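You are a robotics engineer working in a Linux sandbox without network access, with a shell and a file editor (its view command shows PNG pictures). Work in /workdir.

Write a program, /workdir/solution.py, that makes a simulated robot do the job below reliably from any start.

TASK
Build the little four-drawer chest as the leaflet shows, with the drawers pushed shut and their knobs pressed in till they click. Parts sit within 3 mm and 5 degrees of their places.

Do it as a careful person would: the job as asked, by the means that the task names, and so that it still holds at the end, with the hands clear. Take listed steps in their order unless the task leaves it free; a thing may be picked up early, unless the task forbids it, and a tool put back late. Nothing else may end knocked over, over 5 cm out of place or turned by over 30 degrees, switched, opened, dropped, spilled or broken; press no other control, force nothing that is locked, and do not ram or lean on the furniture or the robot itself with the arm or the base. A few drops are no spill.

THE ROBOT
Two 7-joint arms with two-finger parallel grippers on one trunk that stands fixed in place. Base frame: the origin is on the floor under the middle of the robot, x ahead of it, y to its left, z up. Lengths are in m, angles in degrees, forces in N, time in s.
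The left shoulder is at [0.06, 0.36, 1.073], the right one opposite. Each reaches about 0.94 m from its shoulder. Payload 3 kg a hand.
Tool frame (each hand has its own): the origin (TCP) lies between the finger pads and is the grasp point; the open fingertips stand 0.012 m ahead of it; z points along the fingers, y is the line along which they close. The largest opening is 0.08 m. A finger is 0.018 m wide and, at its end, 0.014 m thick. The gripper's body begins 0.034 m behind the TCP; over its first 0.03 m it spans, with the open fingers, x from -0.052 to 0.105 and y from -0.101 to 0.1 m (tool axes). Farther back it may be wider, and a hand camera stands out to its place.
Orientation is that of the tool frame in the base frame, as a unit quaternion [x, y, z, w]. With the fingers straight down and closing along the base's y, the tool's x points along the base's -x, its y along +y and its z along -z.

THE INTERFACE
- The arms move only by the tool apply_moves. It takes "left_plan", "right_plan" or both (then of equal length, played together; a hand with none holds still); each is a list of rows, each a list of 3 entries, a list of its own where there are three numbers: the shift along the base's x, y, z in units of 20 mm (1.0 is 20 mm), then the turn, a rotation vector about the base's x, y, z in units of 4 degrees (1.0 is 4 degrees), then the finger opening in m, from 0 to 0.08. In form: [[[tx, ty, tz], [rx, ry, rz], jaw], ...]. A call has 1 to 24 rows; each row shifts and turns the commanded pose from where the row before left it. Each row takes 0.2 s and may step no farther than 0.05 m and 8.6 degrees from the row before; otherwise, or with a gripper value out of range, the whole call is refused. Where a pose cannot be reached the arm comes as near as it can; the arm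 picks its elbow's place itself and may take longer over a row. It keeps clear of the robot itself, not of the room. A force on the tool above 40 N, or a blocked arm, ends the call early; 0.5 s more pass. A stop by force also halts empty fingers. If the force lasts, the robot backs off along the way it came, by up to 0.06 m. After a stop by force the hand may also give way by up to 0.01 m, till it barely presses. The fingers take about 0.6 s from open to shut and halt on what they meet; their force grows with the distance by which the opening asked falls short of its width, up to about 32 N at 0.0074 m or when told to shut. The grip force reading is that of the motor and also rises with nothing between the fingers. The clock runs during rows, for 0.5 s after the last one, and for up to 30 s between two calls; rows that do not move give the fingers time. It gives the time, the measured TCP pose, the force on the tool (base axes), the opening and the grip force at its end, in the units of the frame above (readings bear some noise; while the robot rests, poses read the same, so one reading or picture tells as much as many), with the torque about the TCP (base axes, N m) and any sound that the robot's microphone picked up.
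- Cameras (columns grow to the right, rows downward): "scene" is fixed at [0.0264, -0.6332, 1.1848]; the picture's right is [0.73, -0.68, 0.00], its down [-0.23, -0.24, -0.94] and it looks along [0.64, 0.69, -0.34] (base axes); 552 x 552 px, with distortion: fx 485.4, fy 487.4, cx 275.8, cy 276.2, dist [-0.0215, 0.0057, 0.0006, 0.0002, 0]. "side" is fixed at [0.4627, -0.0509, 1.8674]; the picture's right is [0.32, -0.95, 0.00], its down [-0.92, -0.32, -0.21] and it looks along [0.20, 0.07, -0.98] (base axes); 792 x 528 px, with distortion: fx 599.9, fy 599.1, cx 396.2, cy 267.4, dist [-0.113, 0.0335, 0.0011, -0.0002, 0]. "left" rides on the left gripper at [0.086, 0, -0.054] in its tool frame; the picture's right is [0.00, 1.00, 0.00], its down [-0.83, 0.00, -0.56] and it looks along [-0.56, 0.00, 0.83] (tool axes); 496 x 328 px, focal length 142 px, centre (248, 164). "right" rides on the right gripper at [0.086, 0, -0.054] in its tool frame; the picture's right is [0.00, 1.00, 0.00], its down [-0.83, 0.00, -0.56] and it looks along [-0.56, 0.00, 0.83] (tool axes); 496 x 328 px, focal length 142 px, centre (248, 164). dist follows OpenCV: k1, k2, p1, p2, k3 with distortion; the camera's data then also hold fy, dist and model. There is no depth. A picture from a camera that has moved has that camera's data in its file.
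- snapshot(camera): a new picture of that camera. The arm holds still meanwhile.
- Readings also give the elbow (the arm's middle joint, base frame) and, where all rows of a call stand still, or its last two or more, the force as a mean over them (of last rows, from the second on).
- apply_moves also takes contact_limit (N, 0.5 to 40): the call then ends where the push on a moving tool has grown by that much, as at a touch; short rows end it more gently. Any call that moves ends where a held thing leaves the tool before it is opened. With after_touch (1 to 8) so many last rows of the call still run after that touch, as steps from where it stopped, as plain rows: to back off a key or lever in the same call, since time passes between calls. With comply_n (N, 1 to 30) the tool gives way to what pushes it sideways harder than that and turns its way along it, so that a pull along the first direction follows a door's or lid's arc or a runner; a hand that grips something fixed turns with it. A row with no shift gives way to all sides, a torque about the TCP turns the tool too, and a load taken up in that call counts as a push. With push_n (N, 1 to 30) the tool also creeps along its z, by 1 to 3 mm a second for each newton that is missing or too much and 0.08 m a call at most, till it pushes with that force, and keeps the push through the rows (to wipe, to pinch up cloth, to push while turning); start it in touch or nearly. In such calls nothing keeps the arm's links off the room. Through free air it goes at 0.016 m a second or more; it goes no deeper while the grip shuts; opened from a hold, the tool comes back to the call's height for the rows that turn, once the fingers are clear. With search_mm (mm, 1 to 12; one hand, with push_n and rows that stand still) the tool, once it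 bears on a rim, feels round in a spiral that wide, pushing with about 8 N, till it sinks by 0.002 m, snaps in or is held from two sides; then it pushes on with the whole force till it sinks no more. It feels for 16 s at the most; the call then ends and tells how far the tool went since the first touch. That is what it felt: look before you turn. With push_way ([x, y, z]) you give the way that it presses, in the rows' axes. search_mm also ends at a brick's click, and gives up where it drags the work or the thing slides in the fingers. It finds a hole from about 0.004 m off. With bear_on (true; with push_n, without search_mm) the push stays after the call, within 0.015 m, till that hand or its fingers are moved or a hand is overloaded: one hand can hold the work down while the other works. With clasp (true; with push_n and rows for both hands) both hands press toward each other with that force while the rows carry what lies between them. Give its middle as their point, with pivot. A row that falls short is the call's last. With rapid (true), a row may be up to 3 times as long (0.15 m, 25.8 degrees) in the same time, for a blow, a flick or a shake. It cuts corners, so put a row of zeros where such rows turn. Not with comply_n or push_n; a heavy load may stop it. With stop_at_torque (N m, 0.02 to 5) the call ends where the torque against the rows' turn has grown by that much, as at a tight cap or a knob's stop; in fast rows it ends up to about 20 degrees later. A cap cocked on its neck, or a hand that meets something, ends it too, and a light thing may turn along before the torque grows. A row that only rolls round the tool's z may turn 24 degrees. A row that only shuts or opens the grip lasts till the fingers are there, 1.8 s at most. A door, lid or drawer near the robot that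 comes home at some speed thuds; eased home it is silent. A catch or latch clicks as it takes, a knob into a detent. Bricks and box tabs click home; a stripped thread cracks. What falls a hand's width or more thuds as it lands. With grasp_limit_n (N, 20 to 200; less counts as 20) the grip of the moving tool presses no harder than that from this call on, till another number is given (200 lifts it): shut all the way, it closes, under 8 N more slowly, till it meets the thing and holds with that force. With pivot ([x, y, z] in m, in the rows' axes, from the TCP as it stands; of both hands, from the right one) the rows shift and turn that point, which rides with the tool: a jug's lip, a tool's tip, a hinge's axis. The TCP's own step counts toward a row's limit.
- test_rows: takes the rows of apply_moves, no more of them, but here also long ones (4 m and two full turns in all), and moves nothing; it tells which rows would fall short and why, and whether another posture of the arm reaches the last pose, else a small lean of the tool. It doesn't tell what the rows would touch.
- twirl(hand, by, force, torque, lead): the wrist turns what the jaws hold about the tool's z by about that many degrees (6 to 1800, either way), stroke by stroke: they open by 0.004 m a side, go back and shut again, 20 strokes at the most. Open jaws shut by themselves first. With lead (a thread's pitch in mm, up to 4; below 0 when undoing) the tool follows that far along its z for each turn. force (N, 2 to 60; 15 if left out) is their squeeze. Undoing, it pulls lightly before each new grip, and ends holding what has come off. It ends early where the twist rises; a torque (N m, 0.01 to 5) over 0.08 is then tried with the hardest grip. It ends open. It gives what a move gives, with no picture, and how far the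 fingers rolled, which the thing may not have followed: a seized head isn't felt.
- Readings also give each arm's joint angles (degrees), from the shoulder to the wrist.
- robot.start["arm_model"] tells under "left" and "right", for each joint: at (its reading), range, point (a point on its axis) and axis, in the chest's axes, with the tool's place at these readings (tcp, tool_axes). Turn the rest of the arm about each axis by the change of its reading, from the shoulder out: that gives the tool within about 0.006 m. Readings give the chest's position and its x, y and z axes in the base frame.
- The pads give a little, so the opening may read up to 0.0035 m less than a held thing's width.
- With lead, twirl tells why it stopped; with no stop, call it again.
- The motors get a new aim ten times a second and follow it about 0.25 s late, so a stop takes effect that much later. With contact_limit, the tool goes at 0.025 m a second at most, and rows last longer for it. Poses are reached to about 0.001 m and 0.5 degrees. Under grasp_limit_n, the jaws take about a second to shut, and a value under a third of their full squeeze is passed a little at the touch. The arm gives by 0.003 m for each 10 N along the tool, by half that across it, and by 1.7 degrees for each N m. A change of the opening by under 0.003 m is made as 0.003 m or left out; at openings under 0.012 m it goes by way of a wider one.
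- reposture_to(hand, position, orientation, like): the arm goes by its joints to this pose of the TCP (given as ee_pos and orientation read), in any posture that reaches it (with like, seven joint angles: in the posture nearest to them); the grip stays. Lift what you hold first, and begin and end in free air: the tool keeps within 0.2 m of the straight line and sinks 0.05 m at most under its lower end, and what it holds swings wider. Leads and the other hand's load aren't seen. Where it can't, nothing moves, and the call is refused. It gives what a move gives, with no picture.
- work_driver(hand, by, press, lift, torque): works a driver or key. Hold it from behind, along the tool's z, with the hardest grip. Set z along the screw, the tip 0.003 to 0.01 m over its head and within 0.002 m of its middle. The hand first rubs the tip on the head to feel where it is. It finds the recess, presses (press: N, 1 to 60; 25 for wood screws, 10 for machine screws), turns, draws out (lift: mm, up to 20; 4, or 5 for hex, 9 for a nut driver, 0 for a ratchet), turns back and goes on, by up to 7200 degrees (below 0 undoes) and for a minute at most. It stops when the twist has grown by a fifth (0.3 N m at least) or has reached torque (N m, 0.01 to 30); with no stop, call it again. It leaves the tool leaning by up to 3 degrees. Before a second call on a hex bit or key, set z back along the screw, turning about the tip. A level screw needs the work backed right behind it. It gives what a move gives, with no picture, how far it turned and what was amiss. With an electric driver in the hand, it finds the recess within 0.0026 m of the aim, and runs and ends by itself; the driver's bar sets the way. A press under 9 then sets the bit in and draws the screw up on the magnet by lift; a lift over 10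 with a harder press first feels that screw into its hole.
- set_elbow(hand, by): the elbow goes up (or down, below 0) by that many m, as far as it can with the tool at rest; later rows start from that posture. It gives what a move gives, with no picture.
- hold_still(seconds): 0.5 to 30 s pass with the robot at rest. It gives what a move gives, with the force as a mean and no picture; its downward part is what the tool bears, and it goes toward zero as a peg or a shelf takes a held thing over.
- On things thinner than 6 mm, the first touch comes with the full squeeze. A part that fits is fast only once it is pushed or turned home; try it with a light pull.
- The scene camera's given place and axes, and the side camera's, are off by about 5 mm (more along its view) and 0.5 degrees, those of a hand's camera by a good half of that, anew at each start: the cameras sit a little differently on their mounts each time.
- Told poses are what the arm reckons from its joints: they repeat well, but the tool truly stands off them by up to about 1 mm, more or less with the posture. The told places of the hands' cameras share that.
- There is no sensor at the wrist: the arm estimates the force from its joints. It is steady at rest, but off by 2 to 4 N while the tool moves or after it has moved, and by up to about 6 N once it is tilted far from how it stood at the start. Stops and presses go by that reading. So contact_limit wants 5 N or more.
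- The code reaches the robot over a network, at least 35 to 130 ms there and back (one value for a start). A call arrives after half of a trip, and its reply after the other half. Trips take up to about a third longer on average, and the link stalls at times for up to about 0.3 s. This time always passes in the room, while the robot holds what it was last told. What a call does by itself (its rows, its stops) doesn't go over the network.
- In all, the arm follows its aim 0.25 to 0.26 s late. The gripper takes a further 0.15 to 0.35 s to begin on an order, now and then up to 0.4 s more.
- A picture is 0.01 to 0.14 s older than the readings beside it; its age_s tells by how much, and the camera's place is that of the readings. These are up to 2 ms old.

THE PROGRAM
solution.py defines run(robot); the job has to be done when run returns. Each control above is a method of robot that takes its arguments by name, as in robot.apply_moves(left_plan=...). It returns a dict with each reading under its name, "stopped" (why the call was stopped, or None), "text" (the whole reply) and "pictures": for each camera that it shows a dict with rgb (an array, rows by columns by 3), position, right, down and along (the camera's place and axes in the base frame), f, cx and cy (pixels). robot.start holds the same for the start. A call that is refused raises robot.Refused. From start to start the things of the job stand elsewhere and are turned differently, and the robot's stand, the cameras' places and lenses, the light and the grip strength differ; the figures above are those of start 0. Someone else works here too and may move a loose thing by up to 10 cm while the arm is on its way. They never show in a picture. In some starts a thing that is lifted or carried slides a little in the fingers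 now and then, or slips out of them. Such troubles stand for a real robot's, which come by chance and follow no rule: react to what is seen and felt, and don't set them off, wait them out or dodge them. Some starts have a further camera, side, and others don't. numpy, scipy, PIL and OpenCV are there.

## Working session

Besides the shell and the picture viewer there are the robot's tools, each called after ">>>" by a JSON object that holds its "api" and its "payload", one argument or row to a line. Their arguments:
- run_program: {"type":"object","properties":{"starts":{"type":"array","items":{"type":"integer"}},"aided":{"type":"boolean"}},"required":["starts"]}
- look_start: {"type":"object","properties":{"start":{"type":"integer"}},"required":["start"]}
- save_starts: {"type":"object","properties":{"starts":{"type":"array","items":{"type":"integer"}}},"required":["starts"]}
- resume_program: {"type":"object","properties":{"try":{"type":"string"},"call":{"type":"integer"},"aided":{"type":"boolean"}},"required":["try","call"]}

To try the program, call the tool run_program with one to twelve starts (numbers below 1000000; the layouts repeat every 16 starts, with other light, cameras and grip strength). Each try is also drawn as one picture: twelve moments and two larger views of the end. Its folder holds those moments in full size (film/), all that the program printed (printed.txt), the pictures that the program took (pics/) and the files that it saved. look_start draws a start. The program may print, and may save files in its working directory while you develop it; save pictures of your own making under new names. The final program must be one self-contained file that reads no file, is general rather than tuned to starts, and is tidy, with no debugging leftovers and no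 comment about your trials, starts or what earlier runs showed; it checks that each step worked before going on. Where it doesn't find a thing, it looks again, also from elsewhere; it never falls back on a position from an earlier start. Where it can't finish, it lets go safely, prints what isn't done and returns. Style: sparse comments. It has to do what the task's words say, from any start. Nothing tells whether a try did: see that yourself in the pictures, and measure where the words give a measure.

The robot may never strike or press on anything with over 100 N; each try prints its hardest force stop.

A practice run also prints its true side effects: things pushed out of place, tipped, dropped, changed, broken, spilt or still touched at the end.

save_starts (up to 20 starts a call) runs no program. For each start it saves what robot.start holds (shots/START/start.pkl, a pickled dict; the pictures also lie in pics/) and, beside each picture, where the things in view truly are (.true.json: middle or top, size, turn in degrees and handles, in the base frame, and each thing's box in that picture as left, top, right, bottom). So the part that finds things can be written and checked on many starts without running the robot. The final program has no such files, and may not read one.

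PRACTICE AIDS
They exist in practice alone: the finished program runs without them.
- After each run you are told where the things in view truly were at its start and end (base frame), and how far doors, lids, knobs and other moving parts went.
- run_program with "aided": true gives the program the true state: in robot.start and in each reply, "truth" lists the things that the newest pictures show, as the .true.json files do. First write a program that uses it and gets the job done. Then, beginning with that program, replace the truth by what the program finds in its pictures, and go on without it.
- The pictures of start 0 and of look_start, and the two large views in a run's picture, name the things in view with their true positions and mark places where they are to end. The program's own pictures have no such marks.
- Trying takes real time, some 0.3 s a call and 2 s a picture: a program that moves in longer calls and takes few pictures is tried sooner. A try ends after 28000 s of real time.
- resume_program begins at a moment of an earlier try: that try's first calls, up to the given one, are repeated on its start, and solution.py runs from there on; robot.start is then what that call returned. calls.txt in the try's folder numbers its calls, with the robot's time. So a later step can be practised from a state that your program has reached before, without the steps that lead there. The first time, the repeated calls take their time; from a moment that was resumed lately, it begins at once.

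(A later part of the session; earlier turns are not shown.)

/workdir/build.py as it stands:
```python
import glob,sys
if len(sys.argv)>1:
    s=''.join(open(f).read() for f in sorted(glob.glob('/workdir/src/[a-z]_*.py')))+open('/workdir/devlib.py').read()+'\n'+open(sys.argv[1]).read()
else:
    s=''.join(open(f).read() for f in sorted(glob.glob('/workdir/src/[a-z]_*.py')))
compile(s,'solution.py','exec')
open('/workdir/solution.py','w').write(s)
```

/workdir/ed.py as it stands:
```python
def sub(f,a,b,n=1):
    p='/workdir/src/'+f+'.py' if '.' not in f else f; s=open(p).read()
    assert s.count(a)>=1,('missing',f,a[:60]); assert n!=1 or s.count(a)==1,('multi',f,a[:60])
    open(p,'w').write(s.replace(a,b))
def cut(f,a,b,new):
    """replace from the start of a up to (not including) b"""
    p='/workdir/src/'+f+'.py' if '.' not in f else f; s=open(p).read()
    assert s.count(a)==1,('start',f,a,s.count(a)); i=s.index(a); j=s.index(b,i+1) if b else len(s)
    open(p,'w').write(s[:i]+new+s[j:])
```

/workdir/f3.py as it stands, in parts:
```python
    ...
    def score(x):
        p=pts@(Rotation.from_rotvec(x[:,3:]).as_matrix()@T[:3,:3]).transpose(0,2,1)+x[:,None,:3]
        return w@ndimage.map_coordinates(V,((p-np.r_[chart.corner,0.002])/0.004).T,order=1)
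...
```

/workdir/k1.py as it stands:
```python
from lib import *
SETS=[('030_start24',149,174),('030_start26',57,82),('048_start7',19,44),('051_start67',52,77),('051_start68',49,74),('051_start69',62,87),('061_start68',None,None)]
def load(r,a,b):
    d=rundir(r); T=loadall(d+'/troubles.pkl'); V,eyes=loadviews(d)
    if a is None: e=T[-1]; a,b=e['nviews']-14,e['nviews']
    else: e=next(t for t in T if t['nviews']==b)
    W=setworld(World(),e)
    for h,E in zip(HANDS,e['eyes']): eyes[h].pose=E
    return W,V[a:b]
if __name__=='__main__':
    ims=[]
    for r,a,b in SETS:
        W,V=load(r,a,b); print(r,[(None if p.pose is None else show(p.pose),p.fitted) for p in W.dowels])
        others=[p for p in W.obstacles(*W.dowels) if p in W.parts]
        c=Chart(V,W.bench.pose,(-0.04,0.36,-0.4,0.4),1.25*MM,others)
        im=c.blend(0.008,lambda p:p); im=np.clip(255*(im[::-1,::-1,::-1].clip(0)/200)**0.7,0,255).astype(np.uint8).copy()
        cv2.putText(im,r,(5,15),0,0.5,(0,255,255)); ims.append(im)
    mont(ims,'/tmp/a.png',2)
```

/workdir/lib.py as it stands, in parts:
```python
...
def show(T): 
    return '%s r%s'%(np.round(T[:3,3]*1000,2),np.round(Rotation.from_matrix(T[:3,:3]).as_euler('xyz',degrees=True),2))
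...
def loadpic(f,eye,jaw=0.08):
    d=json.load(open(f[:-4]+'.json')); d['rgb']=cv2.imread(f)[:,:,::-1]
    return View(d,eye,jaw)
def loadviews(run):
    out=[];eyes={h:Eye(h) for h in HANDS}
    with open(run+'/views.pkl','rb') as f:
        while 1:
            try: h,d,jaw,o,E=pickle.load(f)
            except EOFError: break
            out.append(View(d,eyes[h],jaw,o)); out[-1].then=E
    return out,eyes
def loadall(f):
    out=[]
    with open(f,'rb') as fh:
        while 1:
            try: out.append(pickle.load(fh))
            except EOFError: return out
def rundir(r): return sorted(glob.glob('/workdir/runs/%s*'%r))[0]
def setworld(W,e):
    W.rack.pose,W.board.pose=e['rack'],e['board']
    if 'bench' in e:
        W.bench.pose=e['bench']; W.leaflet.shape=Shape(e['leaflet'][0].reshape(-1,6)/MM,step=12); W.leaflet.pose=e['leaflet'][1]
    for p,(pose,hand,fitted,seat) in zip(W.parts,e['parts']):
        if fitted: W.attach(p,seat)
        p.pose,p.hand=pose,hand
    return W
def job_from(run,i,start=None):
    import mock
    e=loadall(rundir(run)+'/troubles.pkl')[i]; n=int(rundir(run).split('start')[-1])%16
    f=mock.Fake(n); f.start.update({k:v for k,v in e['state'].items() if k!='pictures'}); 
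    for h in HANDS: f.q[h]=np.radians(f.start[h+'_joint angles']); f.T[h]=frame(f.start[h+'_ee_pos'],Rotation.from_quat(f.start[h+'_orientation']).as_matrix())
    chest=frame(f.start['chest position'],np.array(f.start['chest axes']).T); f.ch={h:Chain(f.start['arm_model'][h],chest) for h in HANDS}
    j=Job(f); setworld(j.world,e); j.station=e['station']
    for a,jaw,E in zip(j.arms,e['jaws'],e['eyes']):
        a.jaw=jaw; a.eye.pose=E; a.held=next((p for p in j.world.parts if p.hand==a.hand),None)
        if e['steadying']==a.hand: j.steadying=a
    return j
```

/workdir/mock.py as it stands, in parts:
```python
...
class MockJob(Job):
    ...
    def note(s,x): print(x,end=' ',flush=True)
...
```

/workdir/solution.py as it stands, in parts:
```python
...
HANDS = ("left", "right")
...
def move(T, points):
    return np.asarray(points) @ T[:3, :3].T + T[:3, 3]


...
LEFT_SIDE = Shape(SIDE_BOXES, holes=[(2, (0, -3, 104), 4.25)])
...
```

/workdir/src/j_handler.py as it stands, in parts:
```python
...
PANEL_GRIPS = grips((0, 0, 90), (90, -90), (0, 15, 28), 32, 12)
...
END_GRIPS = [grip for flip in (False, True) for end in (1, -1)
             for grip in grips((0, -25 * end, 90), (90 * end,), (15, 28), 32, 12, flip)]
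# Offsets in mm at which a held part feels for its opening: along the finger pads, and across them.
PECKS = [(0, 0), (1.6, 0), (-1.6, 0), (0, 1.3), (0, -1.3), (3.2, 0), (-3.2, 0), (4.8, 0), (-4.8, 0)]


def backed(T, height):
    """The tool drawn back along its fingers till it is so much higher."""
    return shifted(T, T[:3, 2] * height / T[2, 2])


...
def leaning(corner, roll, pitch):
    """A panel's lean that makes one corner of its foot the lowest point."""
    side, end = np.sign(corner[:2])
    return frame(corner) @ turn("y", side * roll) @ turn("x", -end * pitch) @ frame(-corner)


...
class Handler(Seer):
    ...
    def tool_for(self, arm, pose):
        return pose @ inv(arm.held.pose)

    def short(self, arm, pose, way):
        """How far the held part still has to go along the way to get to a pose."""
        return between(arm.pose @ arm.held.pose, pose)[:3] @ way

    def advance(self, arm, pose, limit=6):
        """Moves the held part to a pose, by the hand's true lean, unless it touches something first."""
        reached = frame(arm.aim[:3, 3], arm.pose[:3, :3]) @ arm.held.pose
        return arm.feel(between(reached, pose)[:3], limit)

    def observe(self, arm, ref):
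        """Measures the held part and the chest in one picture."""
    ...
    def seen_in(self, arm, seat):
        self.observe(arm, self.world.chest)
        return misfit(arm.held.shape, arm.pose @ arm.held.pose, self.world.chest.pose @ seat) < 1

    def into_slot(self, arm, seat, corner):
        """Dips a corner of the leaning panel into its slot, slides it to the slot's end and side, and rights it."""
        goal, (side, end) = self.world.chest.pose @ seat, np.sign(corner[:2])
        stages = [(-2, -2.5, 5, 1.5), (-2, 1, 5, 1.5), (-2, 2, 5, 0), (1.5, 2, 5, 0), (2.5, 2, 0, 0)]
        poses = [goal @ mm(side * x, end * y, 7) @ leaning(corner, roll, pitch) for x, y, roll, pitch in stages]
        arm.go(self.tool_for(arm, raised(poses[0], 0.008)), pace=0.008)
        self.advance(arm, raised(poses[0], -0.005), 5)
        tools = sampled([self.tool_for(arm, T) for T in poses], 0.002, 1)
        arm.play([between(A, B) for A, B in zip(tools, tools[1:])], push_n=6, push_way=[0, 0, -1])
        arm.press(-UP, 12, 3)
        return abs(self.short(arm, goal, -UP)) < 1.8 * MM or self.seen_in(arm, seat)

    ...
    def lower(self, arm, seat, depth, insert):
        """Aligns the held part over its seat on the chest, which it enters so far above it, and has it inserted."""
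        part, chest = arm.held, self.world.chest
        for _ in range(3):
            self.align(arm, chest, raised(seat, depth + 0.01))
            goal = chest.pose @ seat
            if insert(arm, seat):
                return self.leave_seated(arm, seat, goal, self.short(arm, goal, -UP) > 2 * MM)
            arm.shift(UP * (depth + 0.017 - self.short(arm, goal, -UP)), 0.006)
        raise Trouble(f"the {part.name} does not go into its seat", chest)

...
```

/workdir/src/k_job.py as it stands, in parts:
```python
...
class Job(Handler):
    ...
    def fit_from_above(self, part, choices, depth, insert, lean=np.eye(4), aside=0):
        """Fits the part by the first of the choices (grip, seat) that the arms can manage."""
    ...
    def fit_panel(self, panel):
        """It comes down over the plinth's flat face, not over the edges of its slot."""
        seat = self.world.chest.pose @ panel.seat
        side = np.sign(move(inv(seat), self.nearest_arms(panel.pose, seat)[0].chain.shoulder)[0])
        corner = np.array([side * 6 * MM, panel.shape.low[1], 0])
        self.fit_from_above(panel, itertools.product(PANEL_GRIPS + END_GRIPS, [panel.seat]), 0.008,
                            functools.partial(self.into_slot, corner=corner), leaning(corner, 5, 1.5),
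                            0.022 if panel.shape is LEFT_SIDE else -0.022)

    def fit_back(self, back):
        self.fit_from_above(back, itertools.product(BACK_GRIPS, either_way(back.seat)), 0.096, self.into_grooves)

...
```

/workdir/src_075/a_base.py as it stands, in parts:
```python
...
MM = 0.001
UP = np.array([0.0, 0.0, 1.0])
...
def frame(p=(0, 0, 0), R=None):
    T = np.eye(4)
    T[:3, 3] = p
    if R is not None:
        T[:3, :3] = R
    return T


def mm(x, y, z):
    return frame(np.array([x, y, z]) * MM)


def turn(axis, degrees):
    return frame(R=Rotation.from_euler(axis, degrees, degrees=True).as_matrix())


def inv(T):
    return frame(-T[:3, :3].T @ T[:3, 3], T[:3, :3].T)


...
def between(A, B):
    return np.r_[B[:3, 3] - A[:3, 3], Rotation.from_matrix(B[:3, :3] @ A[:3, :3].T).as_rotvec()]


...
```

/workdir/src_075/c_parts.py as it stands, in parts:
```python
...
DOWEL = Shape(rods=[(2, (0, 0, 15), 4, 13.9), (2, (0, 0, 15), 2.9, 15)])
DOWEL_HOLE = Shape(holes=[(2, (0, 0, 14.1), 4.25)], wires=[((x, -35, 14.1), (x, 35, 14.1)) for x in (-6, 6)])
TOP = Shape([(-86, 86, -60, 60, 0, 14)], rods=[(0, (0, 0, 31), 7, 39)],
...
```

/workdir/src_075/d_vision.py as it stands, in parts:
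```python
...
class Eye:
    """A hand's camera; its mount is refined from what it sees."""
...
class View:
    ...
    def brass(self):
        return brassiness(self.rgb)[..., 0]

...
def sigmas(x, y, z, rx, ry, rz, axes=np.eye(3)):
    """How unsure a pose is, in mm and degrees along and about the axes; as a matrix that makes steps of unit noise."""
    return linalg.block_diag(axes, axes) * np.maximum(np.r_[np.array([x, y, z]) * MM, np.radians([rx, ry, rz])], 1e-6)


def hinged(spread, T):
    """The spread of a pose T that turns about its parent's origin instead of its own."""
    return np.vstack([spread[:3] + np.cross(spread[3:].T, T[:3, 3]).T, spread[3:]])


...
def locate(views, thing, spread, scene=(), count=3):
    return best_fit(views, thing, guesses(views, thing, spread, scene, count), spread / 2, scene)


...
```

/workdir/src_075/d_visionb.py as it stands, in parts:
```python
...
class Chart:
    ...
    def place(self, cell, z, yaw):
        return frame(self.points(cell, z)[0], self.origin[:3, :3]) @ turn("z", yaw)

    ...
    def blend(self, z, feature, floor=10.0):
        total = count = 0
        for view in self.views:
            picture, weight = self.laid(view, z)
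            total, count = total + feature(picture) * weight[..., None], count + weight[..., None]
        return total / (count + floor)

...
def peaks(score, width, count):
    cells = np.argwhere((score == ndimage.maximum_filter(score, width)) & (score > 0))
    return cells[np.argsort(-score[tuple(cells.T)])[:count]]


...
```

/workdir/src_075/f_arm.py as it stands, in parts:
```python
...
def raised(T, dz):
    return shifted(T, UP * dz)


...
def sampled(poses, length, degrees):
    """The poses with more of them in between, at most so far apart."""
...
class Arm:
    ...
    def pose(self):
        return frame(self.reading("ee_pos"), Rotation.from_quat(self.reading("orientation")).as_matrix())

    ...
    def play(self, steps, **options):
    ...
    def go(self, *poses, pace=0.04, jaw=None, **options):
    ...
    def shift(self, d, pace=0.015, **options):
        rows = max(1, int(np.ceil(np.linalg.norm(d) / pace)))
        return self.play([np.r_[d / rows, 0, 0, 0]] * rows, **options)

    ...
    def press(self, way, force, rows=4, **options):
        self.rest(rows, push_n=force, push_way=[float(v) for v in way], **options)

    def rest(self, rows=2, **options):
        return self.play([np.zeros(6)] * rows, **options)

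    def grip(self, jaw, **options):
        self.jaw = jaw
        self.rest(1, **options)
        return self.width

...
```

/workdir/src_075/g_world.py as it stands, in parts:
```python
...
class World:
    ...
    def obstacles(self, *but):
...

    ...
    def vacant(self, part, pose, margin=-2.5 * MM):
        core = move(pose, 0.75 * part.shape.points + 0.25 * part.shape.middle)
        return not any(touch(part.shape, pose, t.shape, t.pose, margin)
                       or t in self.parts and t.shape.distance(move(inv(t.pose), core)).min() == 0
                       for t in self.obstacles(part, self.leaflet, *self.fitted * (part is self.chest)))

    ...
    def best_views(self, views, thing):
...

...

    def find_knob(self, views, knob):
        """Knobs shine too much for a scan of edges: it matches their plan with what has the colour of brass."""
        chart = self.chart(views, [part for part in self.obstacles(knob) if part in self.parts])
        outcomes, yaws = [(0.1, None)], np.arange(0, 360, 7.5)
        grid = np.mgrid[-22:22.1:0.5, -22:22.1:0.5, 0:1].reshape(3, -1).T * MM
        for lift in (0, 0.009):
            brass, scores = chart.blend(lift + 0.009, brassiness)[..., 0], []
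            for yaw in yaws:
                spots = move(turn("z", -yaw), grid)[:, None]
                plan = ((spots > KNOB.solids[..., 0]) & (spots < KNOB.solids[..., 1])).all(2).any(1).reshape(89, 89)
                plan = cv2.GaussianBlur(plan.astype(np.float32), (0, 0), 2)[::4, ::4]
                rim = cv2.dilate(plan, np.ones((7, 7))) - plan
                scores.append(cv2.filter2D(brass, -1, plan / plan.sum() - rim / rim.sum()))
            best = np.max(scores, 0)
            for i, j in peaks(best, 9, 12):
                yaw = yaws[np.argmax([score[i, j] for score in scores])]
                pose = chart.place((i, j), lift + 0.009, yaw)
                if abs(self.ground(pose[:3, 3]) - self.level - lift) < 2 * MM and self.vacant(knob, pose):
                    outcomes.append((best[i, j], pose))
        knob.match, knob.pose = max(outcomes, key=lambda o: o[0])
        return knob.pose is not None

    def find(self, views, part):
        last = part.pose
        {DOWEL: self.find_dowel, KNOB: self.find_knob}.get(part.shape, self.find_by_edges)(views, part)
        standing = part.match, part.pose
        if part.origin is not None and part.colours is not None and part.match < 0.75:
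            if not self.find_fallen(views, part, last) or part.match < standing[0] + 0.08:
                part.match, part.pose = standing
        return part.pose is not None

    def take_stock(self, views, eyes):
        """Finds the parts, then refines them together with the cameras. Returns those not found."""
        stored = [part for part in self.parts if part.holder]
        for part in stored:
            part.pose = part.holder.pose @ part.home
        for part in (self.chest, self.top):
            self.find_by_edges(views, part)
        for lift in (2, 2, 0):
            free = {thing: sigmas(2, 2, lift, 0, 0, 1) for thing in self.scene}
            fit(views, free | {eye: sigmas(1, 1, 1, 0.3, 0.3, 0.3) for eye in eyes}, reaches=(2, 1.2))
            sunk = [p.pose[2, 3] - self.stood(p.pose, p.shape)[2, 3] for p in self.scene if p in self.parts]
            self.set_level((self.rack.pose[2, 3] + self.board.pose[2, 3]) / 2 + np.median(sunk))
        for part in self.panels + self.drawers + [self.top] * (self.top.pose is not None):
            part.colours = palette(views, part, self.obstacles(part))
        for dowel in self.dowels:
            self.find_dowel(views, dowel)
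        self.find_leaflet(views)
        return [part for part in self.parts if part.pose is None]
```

```bash
cd /workdir && cat > h6.py <<'E'
# test only: repeated slot insertions with wrong poses
def _lean(corner,side,end,x,y,roll,pitch,yaw=0):
    return mm(side*x,end*y,7)@turn('z',yaw)@leaning(corner,roll,pitch)
STR={
 'old':[(-2,-2.5,5,1.5),(-2,1,5,1.5),(-2,2,5,0),(1.5,2,5,0),(2.5,2,0,0)],
 'big':[(-3,-3,8,1.5),(-3,2,8,1.5),(-3,3,8,0),(4,3,8,0),(4,2,4,0),(2,1,0,0)],
 'knife':[(-3,-4,7,5),(3,-4,7,5),(3,-4,2,5),(1,-4,0,5),(0,2,0,5),(0,2,0,2),(0,1,0,0)],
 'wig':[(-3,-3,8,1.5),(-3,2,8,1.5),(-3,3,8,0),(3,3,8,0),(3,2,6,0,1),(3,2,4,0,-1),(2,1,0,0)],
}
def _try(self,arm,goal,corner,stages):
    side,end=np.sign(corner[:2]); poses=[goal@_lean(corner,side,end,*s) for s in stages]
    arm.go(self.tool_for(arm, raised(poses[0], 0.008)), pace=0.008)
    self.advance(arm, raised(poses[0], -0.005), 5)
    tools = sampled([self.tool_for(arm, T) for T in poses], 0.002, 1)
    arm.play([between(A, B) for A, B in zip(tools, tools[1:])], push_n=6, push_way=[0, 0, -1])
    a=self.short(arm,goal,-UP); arm.press(-UP, 12, 3)
    return a,self.short(arm,goal,-UP)
_lo=Handler.lower
def _lo2(self,arm,seat,depth,insert):
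    part,chest=arm.held,self.world.chest; rng=np.random.default_rng(SEED); corner=insert.keywords['corner']; res={k:'' for k in STR}
    if part is not self.world.panels[WHICH]: return _lo(self,arm,seat,depth,insert)
    try:
      for i in range(N):
        e=rng.uniform(-1,1,4)*(1.2,1.2,0.7,0.6)
        for name,stages in STR.items():
            self.observe(arm,chest); arm.go(self.tool_for(arm,chest.pose@raised(seat,0.018)),pace=0.008); self.observe(arm,chest)
            goal=chest.pose@seat@mm(e[0],e[1],0)@turn('z',e[2])@turn('x',e[3]); c=corner*((1,1,1) if i%2 else (-1,1,1))
            a,b=_try(self,arm,goal,c,stages); ok=abs(b)<1.8*MM; res[name]+='+' if ok else '-'
            note('RES %s %d %s %.1f %.1f'%(name,i,np.round(e,1),a/MM,b/MM))
            if ok:
                arm.shift(UP*0.004); arm.grip(0.02); self.observe(arm,chest) if 0 else None
                arm.go(chest.pose@seat@arm.grip_used.pose,pace=0.008); arm.grip(0); arm.rest(); part.pose=part.gripped=inv(arm.grip_used.pose)
            arm.shift(UP*(0.025-self.short(arm,goal,-UP)),0.006)
    finally: print(res)
    raise SystemError
Handler.lower=_lo2
E
cat > /tmp/h.py <<'E'
SEED,N,WHICH=1,14,0
E
cat h6.py >> /tmp/h.py; python3 xr.py 075_start96 4 /tmp/h.py 6
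```

```text
075_start96 call 92 fit_panel
```

>>> {"api": "resume_program", "payload": {
  "try": "075_start96",
  "call": 92,
  "aided": true
}}

```text
start 96: the program ran to its end; ended at 1042 s after 709 calls; force stops 0; side effects: cc left is still touched; picture: runs/078_start96/film.png
truly, at the start (base frame, m): chest plinth middle [0.708, 0.043, 0.751], turned 106.0 degrees; left side panel middle [0.637, 0.421, 0.801], turned -92.0 degrees; right side panel middle [0.632, 0.297, 0.801], turned -92.0 degrees; middle panel middle [0.632, 0.359, 0.801], turned -92.0 degrees; back panel middle [0.641, 0.218, 0.797], turned -2.0 degrees; dowel middle [0.738, 0.23, 0.764], turned -51.0 degrees; dowel middle [0.643, 0.185, 0.764], turned 33.0 degrees; chest top middle [0.83, 0.371, 0.768], turned 32.0 degrees; small drawer middle [0.782, -0.121, 0.771], turned -90.0 degrees; small drawer middle [0.782, -0.194, 0.771], turned -90.0 degrees; small drawer middle [0.782, -0.267, 0.771], turned -90.0 degrees; small drawer middle [0.782, -0.34, 0.771], turned -90.0 degrees; drawer knob middle [0.656, -0.12, 0.758], turned -90.0 degrees; drawer knob middle [0.656, -0.193, 0.758], turned -90.0 degrees; drawer knob middle [0.656, -0.266, 0.758], turned -90.0 degrees; drawer knob middle [0.656, -0.339, 0.758], turned -90.0 degrees
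truly, at the end (base frame, m): chest plinth middle [0.631, 0.092, 0.751], turned -93.0 degrees; left side panel middle [0.638, 0.155, 0.831], turned -93.0 degrees; right side panel middle [0.632, 0.302, 0.801], turned -93.0 degrees; middle panel middle [0.632, 0.364, 0.801], turned -93.0 degrees; back panel middle [0.64, 0.223, 0.797], turned -3.0 degrees; dowel middle [0.737, 0.235, 0.764], turned -51.0 degrees; dowel middle [0.642, 0.19, 0.764], turned 33.0 degrees; chest top middle [0.831, 0.374, 0.768], turned 32.0 degrees; small drawer middle [0.782, -0.121, 0.771], turned -90.0 degrees; small drawer middle [0.782, -0.194, 0.771], turned -90.0 degrees; small drawer middle [0.782, -0.267, 0.771], turned -90.0 degrees; small drawer middle [0.782, -0.34, 0.771], turned -90.0 degrees; drawer knob middle [0.656, -0.12, 0.758], turned -90.0 degrees; drawer knob middle [0.656, -0.193, 0.758], turned -90.0 degrees; drawer knob middle [0.656, -0.266, 0.758], turned -90.0 degrees; drawer knob middle [0.656, -0.339, 0.758], turned -90.0 degrees
{'old': '+++++---+-+++-', 'big': '+++-+--++-++++', 'knife': '+++++++-++--++', 'wig': '++++--+++++-++'}
```

```bash
cd /workdir; grep RES runs/078*/trace.txt | awk '{$1="";$2="";print}' | sed 's/\[ */[/' | paste - - - - | sed 's/  */ /g' | cut -c1-200
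```

```text
 old 0 [0. 1.1 -0.5 0.5] 8.8 0.6	 big 0 [0. 1.1 -0.5 0.5] 0.5 0.5	 knife 0 [0. 1.1 -0.5 0.5] 0.7 0.6	 wig 0 [0. 1.1 -0.5 0.5] 1.0 1.1
 old 1 [-0.5 -0.2 0.5 -0.1] 1.6 1.5	 big 1 [-0.5 -0.2 0.5 -0.1] 0.2 0.1	 knife 1 [-0.5 -0.2 0.5 -0.1] 1.6 0.8	 wig 1 [-0.5 -0.2 0.5 -0.1] 0.3 0.2
 old 2 [0.1 -1.1 0.4 0. ] 1.1 1.1	 big 2 [0.1 -1.1 0.4 0. ] 0.5 0.5	 knife 2 [0.1 -1.1 0.4 0. ] 1.8 1.5	 wig 2 [0.1 -1.1 0.4 0. ] 1.4 1.4
 old 3 [-0.4 0.7 -0.3 -0.1] 1.1 1.0	 big 3 [-0.4 0.7 -0.3 -0.1] 5.7 5.3	 knife 3 [-0.4 0.7 -0.3 -0.1] 1.5 1.3	 wig 3 [-0.4 0.7 -0.3 -0.1] 1.5 1.4
 old 4 [-0.9 -0.2 -0.4 -0.3] 2.9 0.9	 big 4 [-0.9 -0.2 -0.4 -0.3] 0.4 0.4	 knife 4 [-0.9 -0.2 -0.4 -0.3] 1.3 1.2	 wig 4 [-0.9 -0.2 -0.4 -0.3] 5.3 5.2
 old 5 [0.6 -0.5 -0. 0.6] 5.6 5.6	 big 5 [0.6 -0.5 -0. 0.6] 9.9 9.9	 knife 5 [0.6 -0.5 -0. 0.6] 1.7 1.6	 wig 5 [0.6 -0.5 -0. 0.6] 1.9 1.9
 old 6 [1.1 0.5 0.1 -0.3] 8.0 8.0	 big 6 [1.1 0.5 0.1 -0.3] 7.8 7.5	 knife 6 [1.1 0.5 0.1 -0.3] 1.0 0.7	 wig 6 [1.1 0.5 0.1 -0.3] 0.6 0.4
 old 7 [-0.8 1.1 0. -0.5] 7.4 7.3	 big 7 [-0.8 1.1 0. -0.5] 0.4 0.2	 knife 7 [-0.8 1.1 0. -0.5] 7.7 7.8	 wig 7 [-0.8 1.1 0. -0.5] 0.6 0.4
 old 8 [0.3 0.7 0.2 0.5] 0.8 0.8	 big 8 [0.3 0.7 0.2 0.5] 1.4 1.4	 knife 8 [0.3 0.7 0.2 0.5] 1.3 1.3	 wig 8 [0.3 0.7 0.2 0.5] 1.0 0.9
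 old 9 [-1.1 0.1 -0.1 -0.5] 7.5 7.3	 big 9 [-1.1 0.1 -0.1 -0.5] 2.6 2.6	 knife 9 [-1.1 0.1 -0.1 -0.5] 0.8 0.8	 wig 9 [-1.1 0.1 -0.1 -0.5] 1.7 1.3
 old 10 [0.3 0.8 0.1 -0.3] 1.8 1.6	 big 10 [0.3 0.8 0.1 -0.3] 1.1 0.7	 knife 10 [0.3 0.8 0.1 -0.3] 7.8 7.8	 wig 10 [0.3 0.8 0.1 -0.3] 0.6 0.6
 old 11 [0.8 0. 0. 0.3] 1.9 1.6	 big 11 [0.8 0. 0. 0.3] 1.2 0.5	 knife 11 [0.8 0. 0. 0.3] 2.3 2.2	 wig 11 [0.8 0. 0. 0.3] 3.3 3.0
 old 12 [-0.8 0.8 0.3 0.3] 4.4 1.5	 big 12 [-0.8 0.8 0.3 0.3] 1.1 1.0	 knife 12 [-0.8 0.8 0.3 0.3] 1.2 1.1	 wig 12 [-0.8 0.8 0.3 0.3] 0.6 0.6
 old 13 [-0.7 0.7 -0.4 -0.5] 5.5 5.2	 big 13 [-0.7 0.7 -0.4 -0.5] 2.0 1.8	 knife 13 [-0.7 0.7 -0.4 -0.5] 1.8 1.7	 wig 13 [-0.7 0.7 -0.4 -0.5] 0.4 0.3
```

```bash
cd /workdir && python3 - <<'E'
s=open('h6.py').read()
a=s.index("STR={"); b=s.index("def _try")
s=s[:a]+'''STR={
 'knife2':[(-3,-3,7,5),(3.5,-3,7,5),(3.5,-3,2,5),(1,-3,0,5),(0,4,0,5),(0,4,0,2),(0,2,0,0),(0,1,0,-1),(0,0,0,0)],
 'knife3':[(-3,-3,6,4),(3.5,-3,6,4),(3.5,4,4,4),(3.5,4,3,0),(1,2,0,-1),(0,0,0,0)],
 'wig2':[(-3,-3,8,1.5),(-3,4,8,1.5),(-3,4,8,0),(3.5,4,8,0),(3.5,3,6,0,1),(3.5,3,4,0,-1),(2,1,0,-1),(0,0,0,0)],
}
'''+s[b:]
s=s.replace("c=corner*((1,1,1) if i%2 else (-1,1,1))","c=corner*(1 if i%2 else -1,1 if i%4<2 else -1,1)").replace("self.observe(arm,chest) if 0 else None","")
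open('h6.py','w').write(s)
E
echo "SEED,N,WHICH=2,16,0" > /tmp/h.py; cat h6.py >> /tmp/h.py; python3 xr.py 075_start96 4 /tmp/h.py 6
```

```text
075_start96 call 92 fit_panel
```

>>> {"api": "resume_program", "payload": {
  "try": "075_start96",
  "call": 92,
  "aided": true
}}

```text
start 96: the program ran to its end; ended at 982 s after 613 calls; force stops 0; side effects: cc left is still touched; picture: runs/079_start96/film.png
truly, at the start (base frame, m): chest plinth middle [0.708, 0.043, 0.751], turned 106.0 degrees; left side panel middle [0.637, 0.421, 0.801], turned -92.0 degrees; right side panel middle [0.632, 0.297, 0.801], turned -92.0 degrees; middle panel middle [0.632, 0.359, 0.801], turned -92.0 degrees; back panel middle [0.641, 0.218, 0.797], turned -2.0 degrees; dowel middle [0.738, 0.23, 0.764], turned -51.0 degrees; dowel middle [0.643, 0.185, 0.764], turned 33.0 degrees; chest top middle [0.83, 0.371, 0.768], turned 32.0 degrees; small drawer middle [0.782, -0.121, 0.771], turned -90.0 degrees; small drawer middle [0.782, -0.194, 0.771], turned -90.0 degrees; small drawer middle [0.782, -0.267, 0.771], turned -90.0 degrees; small drawer middle [0.782, -0.34, 0.771], turned -90.0 degrees; drawer knob middle [0.656, -0.12, 0.758], turned -90.0 degrees; drawer knob middle [0.656, -0.193, 0.758], turned -90.0 degrees; drawer knob middle [0.656, -0.266, 0.758], turned -90.0 degrees; drawer knob middle [0.656, -0.339, 0.758], turned -90.0 degrees
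truly, at the end (base frame, m): chest plinth middle [0.743, 0.087, 0.751], turned -92.0 degrees; left side panel middle [0.748, 0.151, 0.83], turned -92.0 degrees; right side panel middle [0.633, 0.301, 0.801], turned -92.0 degrees; middle panel middle [0.632, 0.363, 0.801], turned -92.0 degrees; back panel middle [0.642, 0.223, 0.797], turned -2.0 degrees; dowel middle [0.739, 0.236, 0.764], turned -50.0 degrees; dowel middle [0.644, 0.19, 0.764], turned 34.0 degrees; chest top middle [0.831, 0.376, 0.768], turned 33.0 degrees; small drawer middle [0.782, -0.121, 0.771], turned -90.0 degrees; small drawer middle [0.782, -0.194, 0.771], turned -90.0 degrees; small drawer middle [0.782, -0.267, 0.771], turned -90.0 degrees; small drawer middle [0.782, -0.34, 0.771], turned -90.0 degrees; drawer knob middle [0.656, -0.12, 0.758], turned -90.0 degrees; drawer knob middle [0.656, -0.193, 0.758], turned -90.0 degrees; drawer knob middle [0.656, -0.266, 0.758], turned -90.0 degrees; drawer knob middle [0.656, -0.339, 0.758], turned -90.0 degrees
{'knife2': '+++++-+-+-+-++++', 'knife3': '+--+--+---++-+-+', 'wig2': '++++-++-++-+++++'}
```

```bash
cd /workdir; grep RES runs/079*/trace.txt | sed 's/# RES //;s/\[ */[/' | paste - - - | sed 's/  */ /g;s/\t[a-z0-9]* [0-9]* \[[^]]*\]/ |/g' | cut -c1-200
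```

```text
knife2 0 [-0.6 -0.5 0.4 -0.5] 1.5 1.2 | 1.2 1.2 | 1.3 1.3
knife2 1 [0.2 0.5 -0.4 -0.5] 0.5 0.4 | 2.4 2.1 | -0.1 -0.4
knife2 2 [-0.5 0.4 0.1 -0.4] 0.7 0.3 | 2.2 2.1 | 2.0 1.6
knife2 3 [-0.2 0.4 -0.1 0.2] 1.6 1.5 | 1.0 0.9 | 0.4 0.3
knife2 4 [1.1 0.4 -0.2 -0.4] 0.7 0.6 | 2.7 2.6 | 1.8 1.8
knife2 5 [-0.4 0. 0.5 0.3] 2.2 2.0 | 2.7 2.5 | 0.6 0.5
knife2 6 [-0.4 1. -0. 0.2] 1.3 0.4 | 1.9 1.2 | 1.7 1.5
knife2 7 [-0.9 -0.9 -0.4 0.5] 2.2 2.2 | 8.3 7.6 | 8.1 7.9
knife2 8 [0.4 0.8 0.2 -0.1] 1.6 1.4 | 5.1 4.8 | 1.7 1.6
knife2 9 [0. 0.2 0.5 -0.1] 1.8 1.8 | 3.0 2.8 | 1.4 1.2
knife2 10 [0.9 0.3 0.5 -0. ] 0.6 0.0 | 1.4 1.4 | 2.4 2.0
knife2 11 [0.5 -0.4 0. -0.3] 7.0 6.7 | 1.3 1.3 | 1.3 1.3
knife2 12 [-1. -1.1 0.3 -0.1] 1.6 1.2 | 2.2 1.9 | 2.0 1.7
knife2 13 [1. 0.8 -0.2 0.6] 1.3 0.6 | 1.8 1.6 | 1.0 0.9
knife2 14 [0.2 0.6 -0.1 -0.4] 0.9 0.9 | 8.1 7.6 | 1.6 1.5
knife2 15 [-0.8 -0.8 0.1 -0.5] 1.9 1.3 | 1.1 1.1 | 1.0 0.9
```

```bash
cd /workdir && ls -l --time-style=full-iso runs/079*/solution.py runs/079*/trace.txt runs/079*/pics | awk '{print $7,$9}' | sed -n '1,2p;6p;$p'; python3 - <<'E'
from ed import *
cut('src/j_handler.py','    def into_slot(','        arm.go(self.tool_for(arm, raised(poses[0], 0.008))','''    def into_slot(self, arm, seat, corner, ways):
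        """Dips a corner of the leaning panel into its slot, slides it to the slot's end and side, and rights it."""
        goal, (side, end) = self.world.chest.pose @ seat, np.sign(corner[:2])
        poses = [goal @ mm(side * x, end * y, 7) @ turn("z", yaw) @ leaning(corner, roll, pitch)
                 for x, y, roll, pitch, yaw in next(ways) + [(0, 0, 0, 0, 0)]]
''')
sub('src/j_handler.py',"return abs(self.short(arm, goal, -UP)) < 1.8 * MM or self.seen_in(arm, seat)","return -1.8 * MM < self.short(arm, goal, -UP) < 2.4 * MM or self.seen_in(arm, seat)")
sub('src/j_handler.py','''(4.8, 0), (-4.8, 0)]
''','''(4.8, 0), (-4.8, 0)]
# Two ways into a slot: mm toward its side and its end, then the panel's roll, pitch and yaw.
SLOT_WAYS = [[(-3, -3, 7, 5, 0), (3.5, -3, 7, 5, 0), (3.5, -3, 2, 5, 0), (1, -3, 0, 5, 0), (0, 4, 0, 5, 0),
              (0, 4, 0, 2, 0), (0, 2, 0, 0, 0), (0, 1, 0, -1, 0)],
             [(-3, -3, 8, 1.5, 0), (-3, 4, 8, 1.5, 0), (-3, 4, 8, 0, 0), (3.5, 4, 8, 0, 0), (3.5, 3, 6, 0, 1),
              (3.5, 3, 4, 0, -1), (2, 1, 0, -1, 0)]]
''')
cut('src/k_job.py','        self.fit_from_above(panel, itertools','    def fit_back','''        insert = functools.partial(self.into_slot, corner=corner, ways=itertools.cycle(SLOT_WAYS))
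        self.fit_from_above(panel, itertools.product(PANEL_GRIPS + END_GRIPS, [panel.seat]), 0.008, insert,
                            leaning(corner, 7, 5), 0.022 if panel.shape is LEFT_SIDE else -0.022)

''')
sub('src/g_world.py','''        core = move(pose, 0.75 * part.shape.points + 0.25 * part.shape.middle)
''','''        """Whether the part has room at this pose. Any other part may lie on the chest."""
        core = move(pose, 0.75 * part.shape.points + 0.25 * part.shape.middle)
''')
sub('src/g_world.py','*self.fitted * (part is self.chest)))','*self.parts * (part is self.chest)))')
E
export OMP_NUM_THREADS=1; python3 - <<'E'
from lib import *
d=rundir('077'); T=loadall(d+'/troubles.pkl'); V,eyes=loadviews(d)
e=next(t for t in T if 'not found' in t['msg']); W=setworld(World(),e); n0=T[T.index(e)-1]['nviews'] if 0 else [t for t in T if 'does not go' in t['msg']][0]['nviews']
for h,E in zip(HANDS,e['eyes']): eyes[h].pose=E
print(W.find(V[n0+2:n0+5],W.chest),W.chest.match,show(W.chest.pose))
E
cat mall.sh; sh mall.sh 2>&1 | sed 's/R:draw.*|/|/;s/L:draw.*|/|/' | cut -c1-200
```

```text
06:59:49.618905625 runs/079_start96/solution.py
07:22:13.279486831 runs/079_start96/trace.txt
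00:00:00.000000000 109_left.json
00:00:00.000000000 746_left.png
True 0.6429576548279826 [680.73  78.26 739.7 ] r[  0.     0.   -89.92]
export OMP_NUM_THREADS=1; cd /workdir; (python3 mock.py 0 1 2 3 4 5 6 7 > /tmp/m0.txt 2>&1 &  python3 mock.py 8 9 10 11 12 13 14 15 > /tmp/m1.txt 2>&1; wait); cat /tmp/m0.txt /tmp/m1.txt | sed 's/L:left L:righ L:midd L:back/PANELS/; s/R:knob R:knob R:knob R:knob/KNOBS/; s/ station([0-9 ]*) 0.[0-9]s//; s/hold(-*0 42 t0)/H/g' | cut -c1-400 | head -60
== 0 stroke(39) PANELS L:dowe L:dowe L:top H | sim 679 real 16
== 1 station(100 8 20) 8.8s R:dowe* down stroke(27) R:left R:righ R:midd R:back R:dowe R:dowe R:top hold(-65 45 t30) | sim 921 real 60
== 2 R:dowe down R:dowe down stroke(38) L:left* L:righ L:midd L:back L:dowe R:dowe L:top H | sim 757 real 19
== 3 R:dowe down stroke(36) stroke(13) PANELS L:dowe L:dowe L:top H | sim 680 real 17
== 4 R:dowe down stroke(46) PANELS R:dowe L:dowe L:top H | sim 780 real 17
== 5 L:dowe down L:dowe down stroke(51) PANELS L:dowe L:dowe L:top H | sim 758 real 20
== 6 stroke(12) PANELS L:dowe L:dowe L:top H | sim 673 real 16
== 7 L:dowe down stroke(11) PANELS L:dowe L:dowe L:top H | sim 661 real 20
== 8 L:dowe down R:dowe down stroke(11) stroke(8) PANELS L:dowe R:dowe L:top H | sim 762 real 22
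== 9 R:dowe down stroke(20) stroke(12) PANELS L:dowe L:dowe down L:dowe L:top H | sim 701 real 22
== 10 L:dowe down stroke(24) PANELS L:dowe L:dowe down L:dowe L:top H | sim 682 real 20
== 11 L:dowe down stroke(21) stroke(13) L:left* L:righ L:midd L:back L:dowe L:dowe L:top H | sim 686 real 24
== 12 L:dowe down stroke(19) L:left L:righ L:midd R:back L:dowe L:dowe L:top H | sim 839 real 23
== 13 L:dowe down R:dowe down stroke(33) PANELS L:dowe R:dowe L:top H | sim 718 real 17
== 14 R:dowe down R:dowe down stroke(10) PANELS L:dowe R:dowe L:top H | sim 802 real 18
== 15 R:dowe down R:dowe down stroke(12) stroke(5) PANELS R:dowe R:dowe L:top H | sim 783 real 21
```

```bash
cd /workdir && cat > k6.py <<'E'
import glob,re,sys,collections
S=collections.defaultdict(list)
for f in sorted(glob.glob('runs/06*/trace.txt')+glob.glob('runs/07[1-5]*/trace.txt')+glob.glob('runs/0[89]*/trace.txt')):
    if f[5:8]<(sys.argv[1] if len(sys.argv)>1 else '0'): continue
    t=open(f).read()
    if '# # find_bench' not in t: continue
    for blk in t.split('# # ')[1:]:
        name=blk.split()[0]
        if not name.startswith(('fit','shut')): continue
        seq=''.join('H' if l.startswith('# held') else 'c' if 'contact_limit' in l else 'S' if 'search_mm' in l else 'p' if 'push_n' in l else '!' if 'TROUBLE' in l else 'z' if 'hold_still' in l else '' for l in blk.split('\n'))
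        seq=re.sub('H+','H',seq)
        if name!='shut': seq=seq[seq.find('H'):]
        S[name].append(seq)
for k,v in S.items(): print(k,len(v),collections.Counter(v).most_common(14))
E
python3 k6.py 063
```

```text
fit_panel 49 [('Hcpp', 38), ('HcppHcpp', 5), ('Hcccp', 4), ('HcppHcppHcpp', 1), ('!', 1)]
fit_dowel 28 [('HccpScpp', 10), ('Hcccp', 6), ('Hccpcpp', 5), ('HccpScp', 4), ('HccHccpScp', 1), ('HccHcccp', 1), ('HccHccpSpcpp', 1)]
fit_top 14 [('Hccp', 11), ('Hccpccpccp', 3)]
fit_drawer 54 [('Hccc', 36), ('HccpcHccc', 11), ('Hccpc', 3), ('HccpcHccpc', 1), ('Hccpccc', 1), ('H!HccHccc', 1), ('!', 1)]
shut 53 [('c', 53)]
fit_knob 50 [('Hcc', 17), ('Hccp', 9), ('HccS', 6), ('HccpcHcc', 4), ('HccpcHccS', 4), ('HcS', 4), ('Hccpccpccpccp', 1), ('Hccpccp', 1), ('HccpccpccpccpccpcpccpcpcpcS', 1), ('HccpccpccpccpccpccpppHccpppHccppp!HccHccpppHccpccpccpccpccpccpccpccpccpcSHccpccpccpccpccpccpccpccpccpcS!Hc!cHccpppHccpppHccppp!HccHccpppHccpppHccppp!Hc', 1), ('Hccp!cHcc', 1), ('HccpcHccp', 1)]
fit_back 10 [('Hcccp', 7), ('HccHcp', 3)]
```

```bash
cd /workdir && python3 - <<'E'
from ed import *
cut('src/g_world.py','    def find_knob(','    def find(self','''    def blots(self, views, part, rest, feature, yaws):
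        """Places (score, pose), the best first, where the plan of a part that lies as rest tells shows the feature."""
        chart = self.chart(views, [thing for thing in self.obstacles(part) if thing in self.parts])
        solids, height, found = part.shape.solids, move(rest, part.shape.middle)[2], []
        grid = np.mgrid[-22:22.1:0.5, -22:22.1:0.5, 0:1].reshape(3, -1).T * MM + height * UP
        for lift in (0, 0.009):
            shown, scores = chart.blend(lift + height, feature)[..., 0], []
            for yaw in yaws:
                spots = move(inv(turn("z", yaw) @ rest), grid)[:, None]
                plan = ((spots > solids[..., 0]) & (spots < solids[..., 1])).all(2).any(1).reshape(89, 89)
                plan = cv2.GaussianBlur(plan.astype(np.float32), (0, 0), 2)[::4, ::4]
                rim = cv2.dilate(plan, np.ones((7, 7))) - plan
                scores.append(cv2.filter2D(shown, -1, plan / plan.sum() - rim / rim.sum()))
            best = np.max(scores, 0)
            for i, j in peaks(best, 9, 12):
                pose = chart.place((i, j), lift, yaws[np.argmax([score[i, j] for score in scores])]) @ rest
                ground = self.ground(move(pose, part.shape.middle))
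                if abs(ground - self.level - lift) < 2 * MM and self.vacant(part, pose):
                    found.append((best[i, j], pose))
        return sorted(found, key=lambda place: -place[0])

    def find_knob(self, views, knob):
        """Knobs shine too much for a scan of edges: it takes what has the colour of brass."""
        places = self.blots(views, knob, mm(0, 0, 9), brassiness, np.arange(0, 360, 7.5))
        knob.match, knob.pose = max(places + [(0.1, None)], key=lambda place: place[0])

''')
sub('src/c_parts.py','''DOWEL_HOLE =''','''DOWEL_LYING = mm(-15, 0, 4) @ turn("y", 90)
DOWEL_HOLE =''')
E
grep -n "find_knob\|find_dowel" src/*.py *.py | grep -v "^solution" | cut -c1-120 | head; ls runs/062_start87/pics | sed -n '1~2p' | tr '\n' ' ' | cut -c1-900; cat > k7.py <<'E'
from k1 import *
import sys,time
def load87():
    e=loadall(rundir('063_start87')+'/troubles.pkl')[0]; e0=loadall(rundir('063_start87')+'/events.pkl')[0]
    W=setworld(World(),dict(e,parts=e0['parts'])); eyes={h:Eye(h) for h in HANDS}
    for h,E in zip(HANDS,e['eyes']): eyes[h].pose=E
    F=[f for f in sorted(glob.glob('runs/062_start87/pics/*.png'),key=lambda f:int(f.split('/')[-1].split('_')[0])) if 'left' in f or 'right' in f]
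    V=[loadpic(f,eyes['left' if 'left' in f else 'right']) for f in F[-25:]]
    for v in V: v.tools={h:v.tool for h in HANDS}
    return W,V
ALL=[(r,)+load(r,a,b) for r,a,b in SETS]+[('87',)+load87()]
if __name__=='__main__':
  for r,W,V in ALL:
    t=time.time(); k={'048_start7':1,'061_start68':1,'87':0}.get(r)
    d=W.dowels[k] if k is not None else max((p for p in W.dowels if not p.fitted),key=lambda p:p.pose[2,3]); print(r,show(d.pose))
    for s,d.pose in W.blots(V,d,DOWEL_LYING,paleness,np.arange(90,270,7.5))[:4]:
        m=locate(W.best_views(V,d),d,hinged(sigmas(3,3,0,0,0,10),frame(-d.pose[:3,:3]@DOWEL.middle)),W.scene)
        print('   %.3f m%.2f n%d'%(s,m,d.count),np.round(1e3*move(d.pose,DOWEL.middle)),'%.0f'%np.degrees(np.arctan2(d.pose[1,2],d.pose[0,2])))
E
export OMP_NUM_THREADS=1; python3 k7.py
```

```text
src/g_world.py:205:    def find_dowel(self, views, dowel):
src/g_world.py:247:    def find_knob(self, views, knob):
src/g_world.py:254:        {DOWEL: self.find_dowel, KNOB: self.find_knob}.get(part.shape, self.find_by_edges)(views, par
src/g_world.py:276:            self.find_dowel(views, dowel)
e1.py:13:cut(G,"    def find_dowel(","    def find_knob(",'''    def find_dowel(self, views, dowel):
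u9.py:16:    W.find_dowel(V,W.dowels[0]); ims.append(cv2.cvtColor((W.dbg*2000).clip(0,255).astype(np.uint8)[::-1,::-1].c
w7.py:6:        W.find_dowel(V,d)
w7.py:8:    x=Part('dowel',DOWEL); W.parts.append(x); W.find_dowel(V,x)
000_left.json 000_right.json 000_scene.json 000_side.json 008_right.json 016_left.json 024_left.json 029_left.json 035_left.json 040_left.json 046_left.json 051_left.json 057_left.json 066_right.json 071_right.json 077_right.json 082_right.json 091_left.json 093_left.json 096_left.json 117_right.json 122_right.json 127_right.json 138_left.json 144_left.json 150_left.json 155_left.json 160_left.json 166_left.json 171_left.json 179_right.json 184_right.json 190_right.json 195_right.json 203_left.json 208_left.json 213_left.json 219_left.json 224_left.json 229_left.json 234_left.json 243_right.json 249_right.json 255_right.json 260_right.json 265_right.json 270_right.json 276_right.json 283_left.json 288_left.json 294_left.json 299_left.json 304_left.json 310_left.json 315_left.json 323_right.json 328_right.json 333_right.json 338_right.json 347_left.json 352_left.json 358_left.json 363_lef
030_start24 [733.34  -0.43 846.56] r[-0.66 -0.16 92.37]
   0.080 m1.00 n22 [ 826. -299.  752.] -179
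   0.066 m0.13 n126 [585. -65. 743.] 106
030_start26 [680.18  49.22 838.16] r[  0.16  -0.16 -88.87]
   0.075 m1.00 n21 [ 786. -251.  752.] 179
   0.068 m0.31 n134 [536. -12. 743.] 102
   0.061 m0.74 n123 [941. 213. 743.] 86
048_start7 [772.33 172.78 740.09] r[0. 0. 0.]
   0.159 m0.97 n144 [761. 163. 744.] 167
   0.075 m0.42 n147 [587. -49. 744.] 91
   0.074 m0.46 n18 [ 890. -216.  753.] 178
   0.063 m0.26 n121 [580. -77. 744.] 92
051_start67 [730.86 130.34 839.1 ] r[   0.      0.11 -179.77]
   0.083 m0.34 n131 [587. -78. 744.] 90
   0.076 m0.90 n133 [991. 188. 744.] -96
   0.073 m0.85 n115 [990. 132. 744.] 86
051_start68 [678.78  84.22 848.2 ] r[   0.01    0.46 -178.4 ]
   0.072 m0.44 n139 [ 537. -103.  742.] 93
051_start69 [681.58  42.08 848.39] r[  -0.23   -0.11 -179.66]
   0.105 m1.00 n24 [ 775. -253.  752.] -178
   0.071 m0.47 n125 [537. -50. 743.] 94
   0.061 m0.30 n146 [537.  99. 743.] 92
061_start68 [751.6  129.36 747.98] r[ 0. -0.  0.]
   0.071 m0.96 n133 [943.  76. 743.] -99
   0.070 m1.00 n25 [758.  71. 743.] -95
   0.070 m0.89 n35 [ 591. -169.  743.] 88
   0.069 m0.88 n134 [945.  85. 743.] -101
87 [686.34 200.12 748.39] r[-0. -0. -0.]
   0.178 m0.89 n170 [649. -83. 743.] -126
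   0.094 m0.61 n138 [690. 204. 752.] -127
   0.063 m0.87 n104 [992. 125. 743.] -94
   0.061 m0.89 n122 [990.  87. 743.] -99
```

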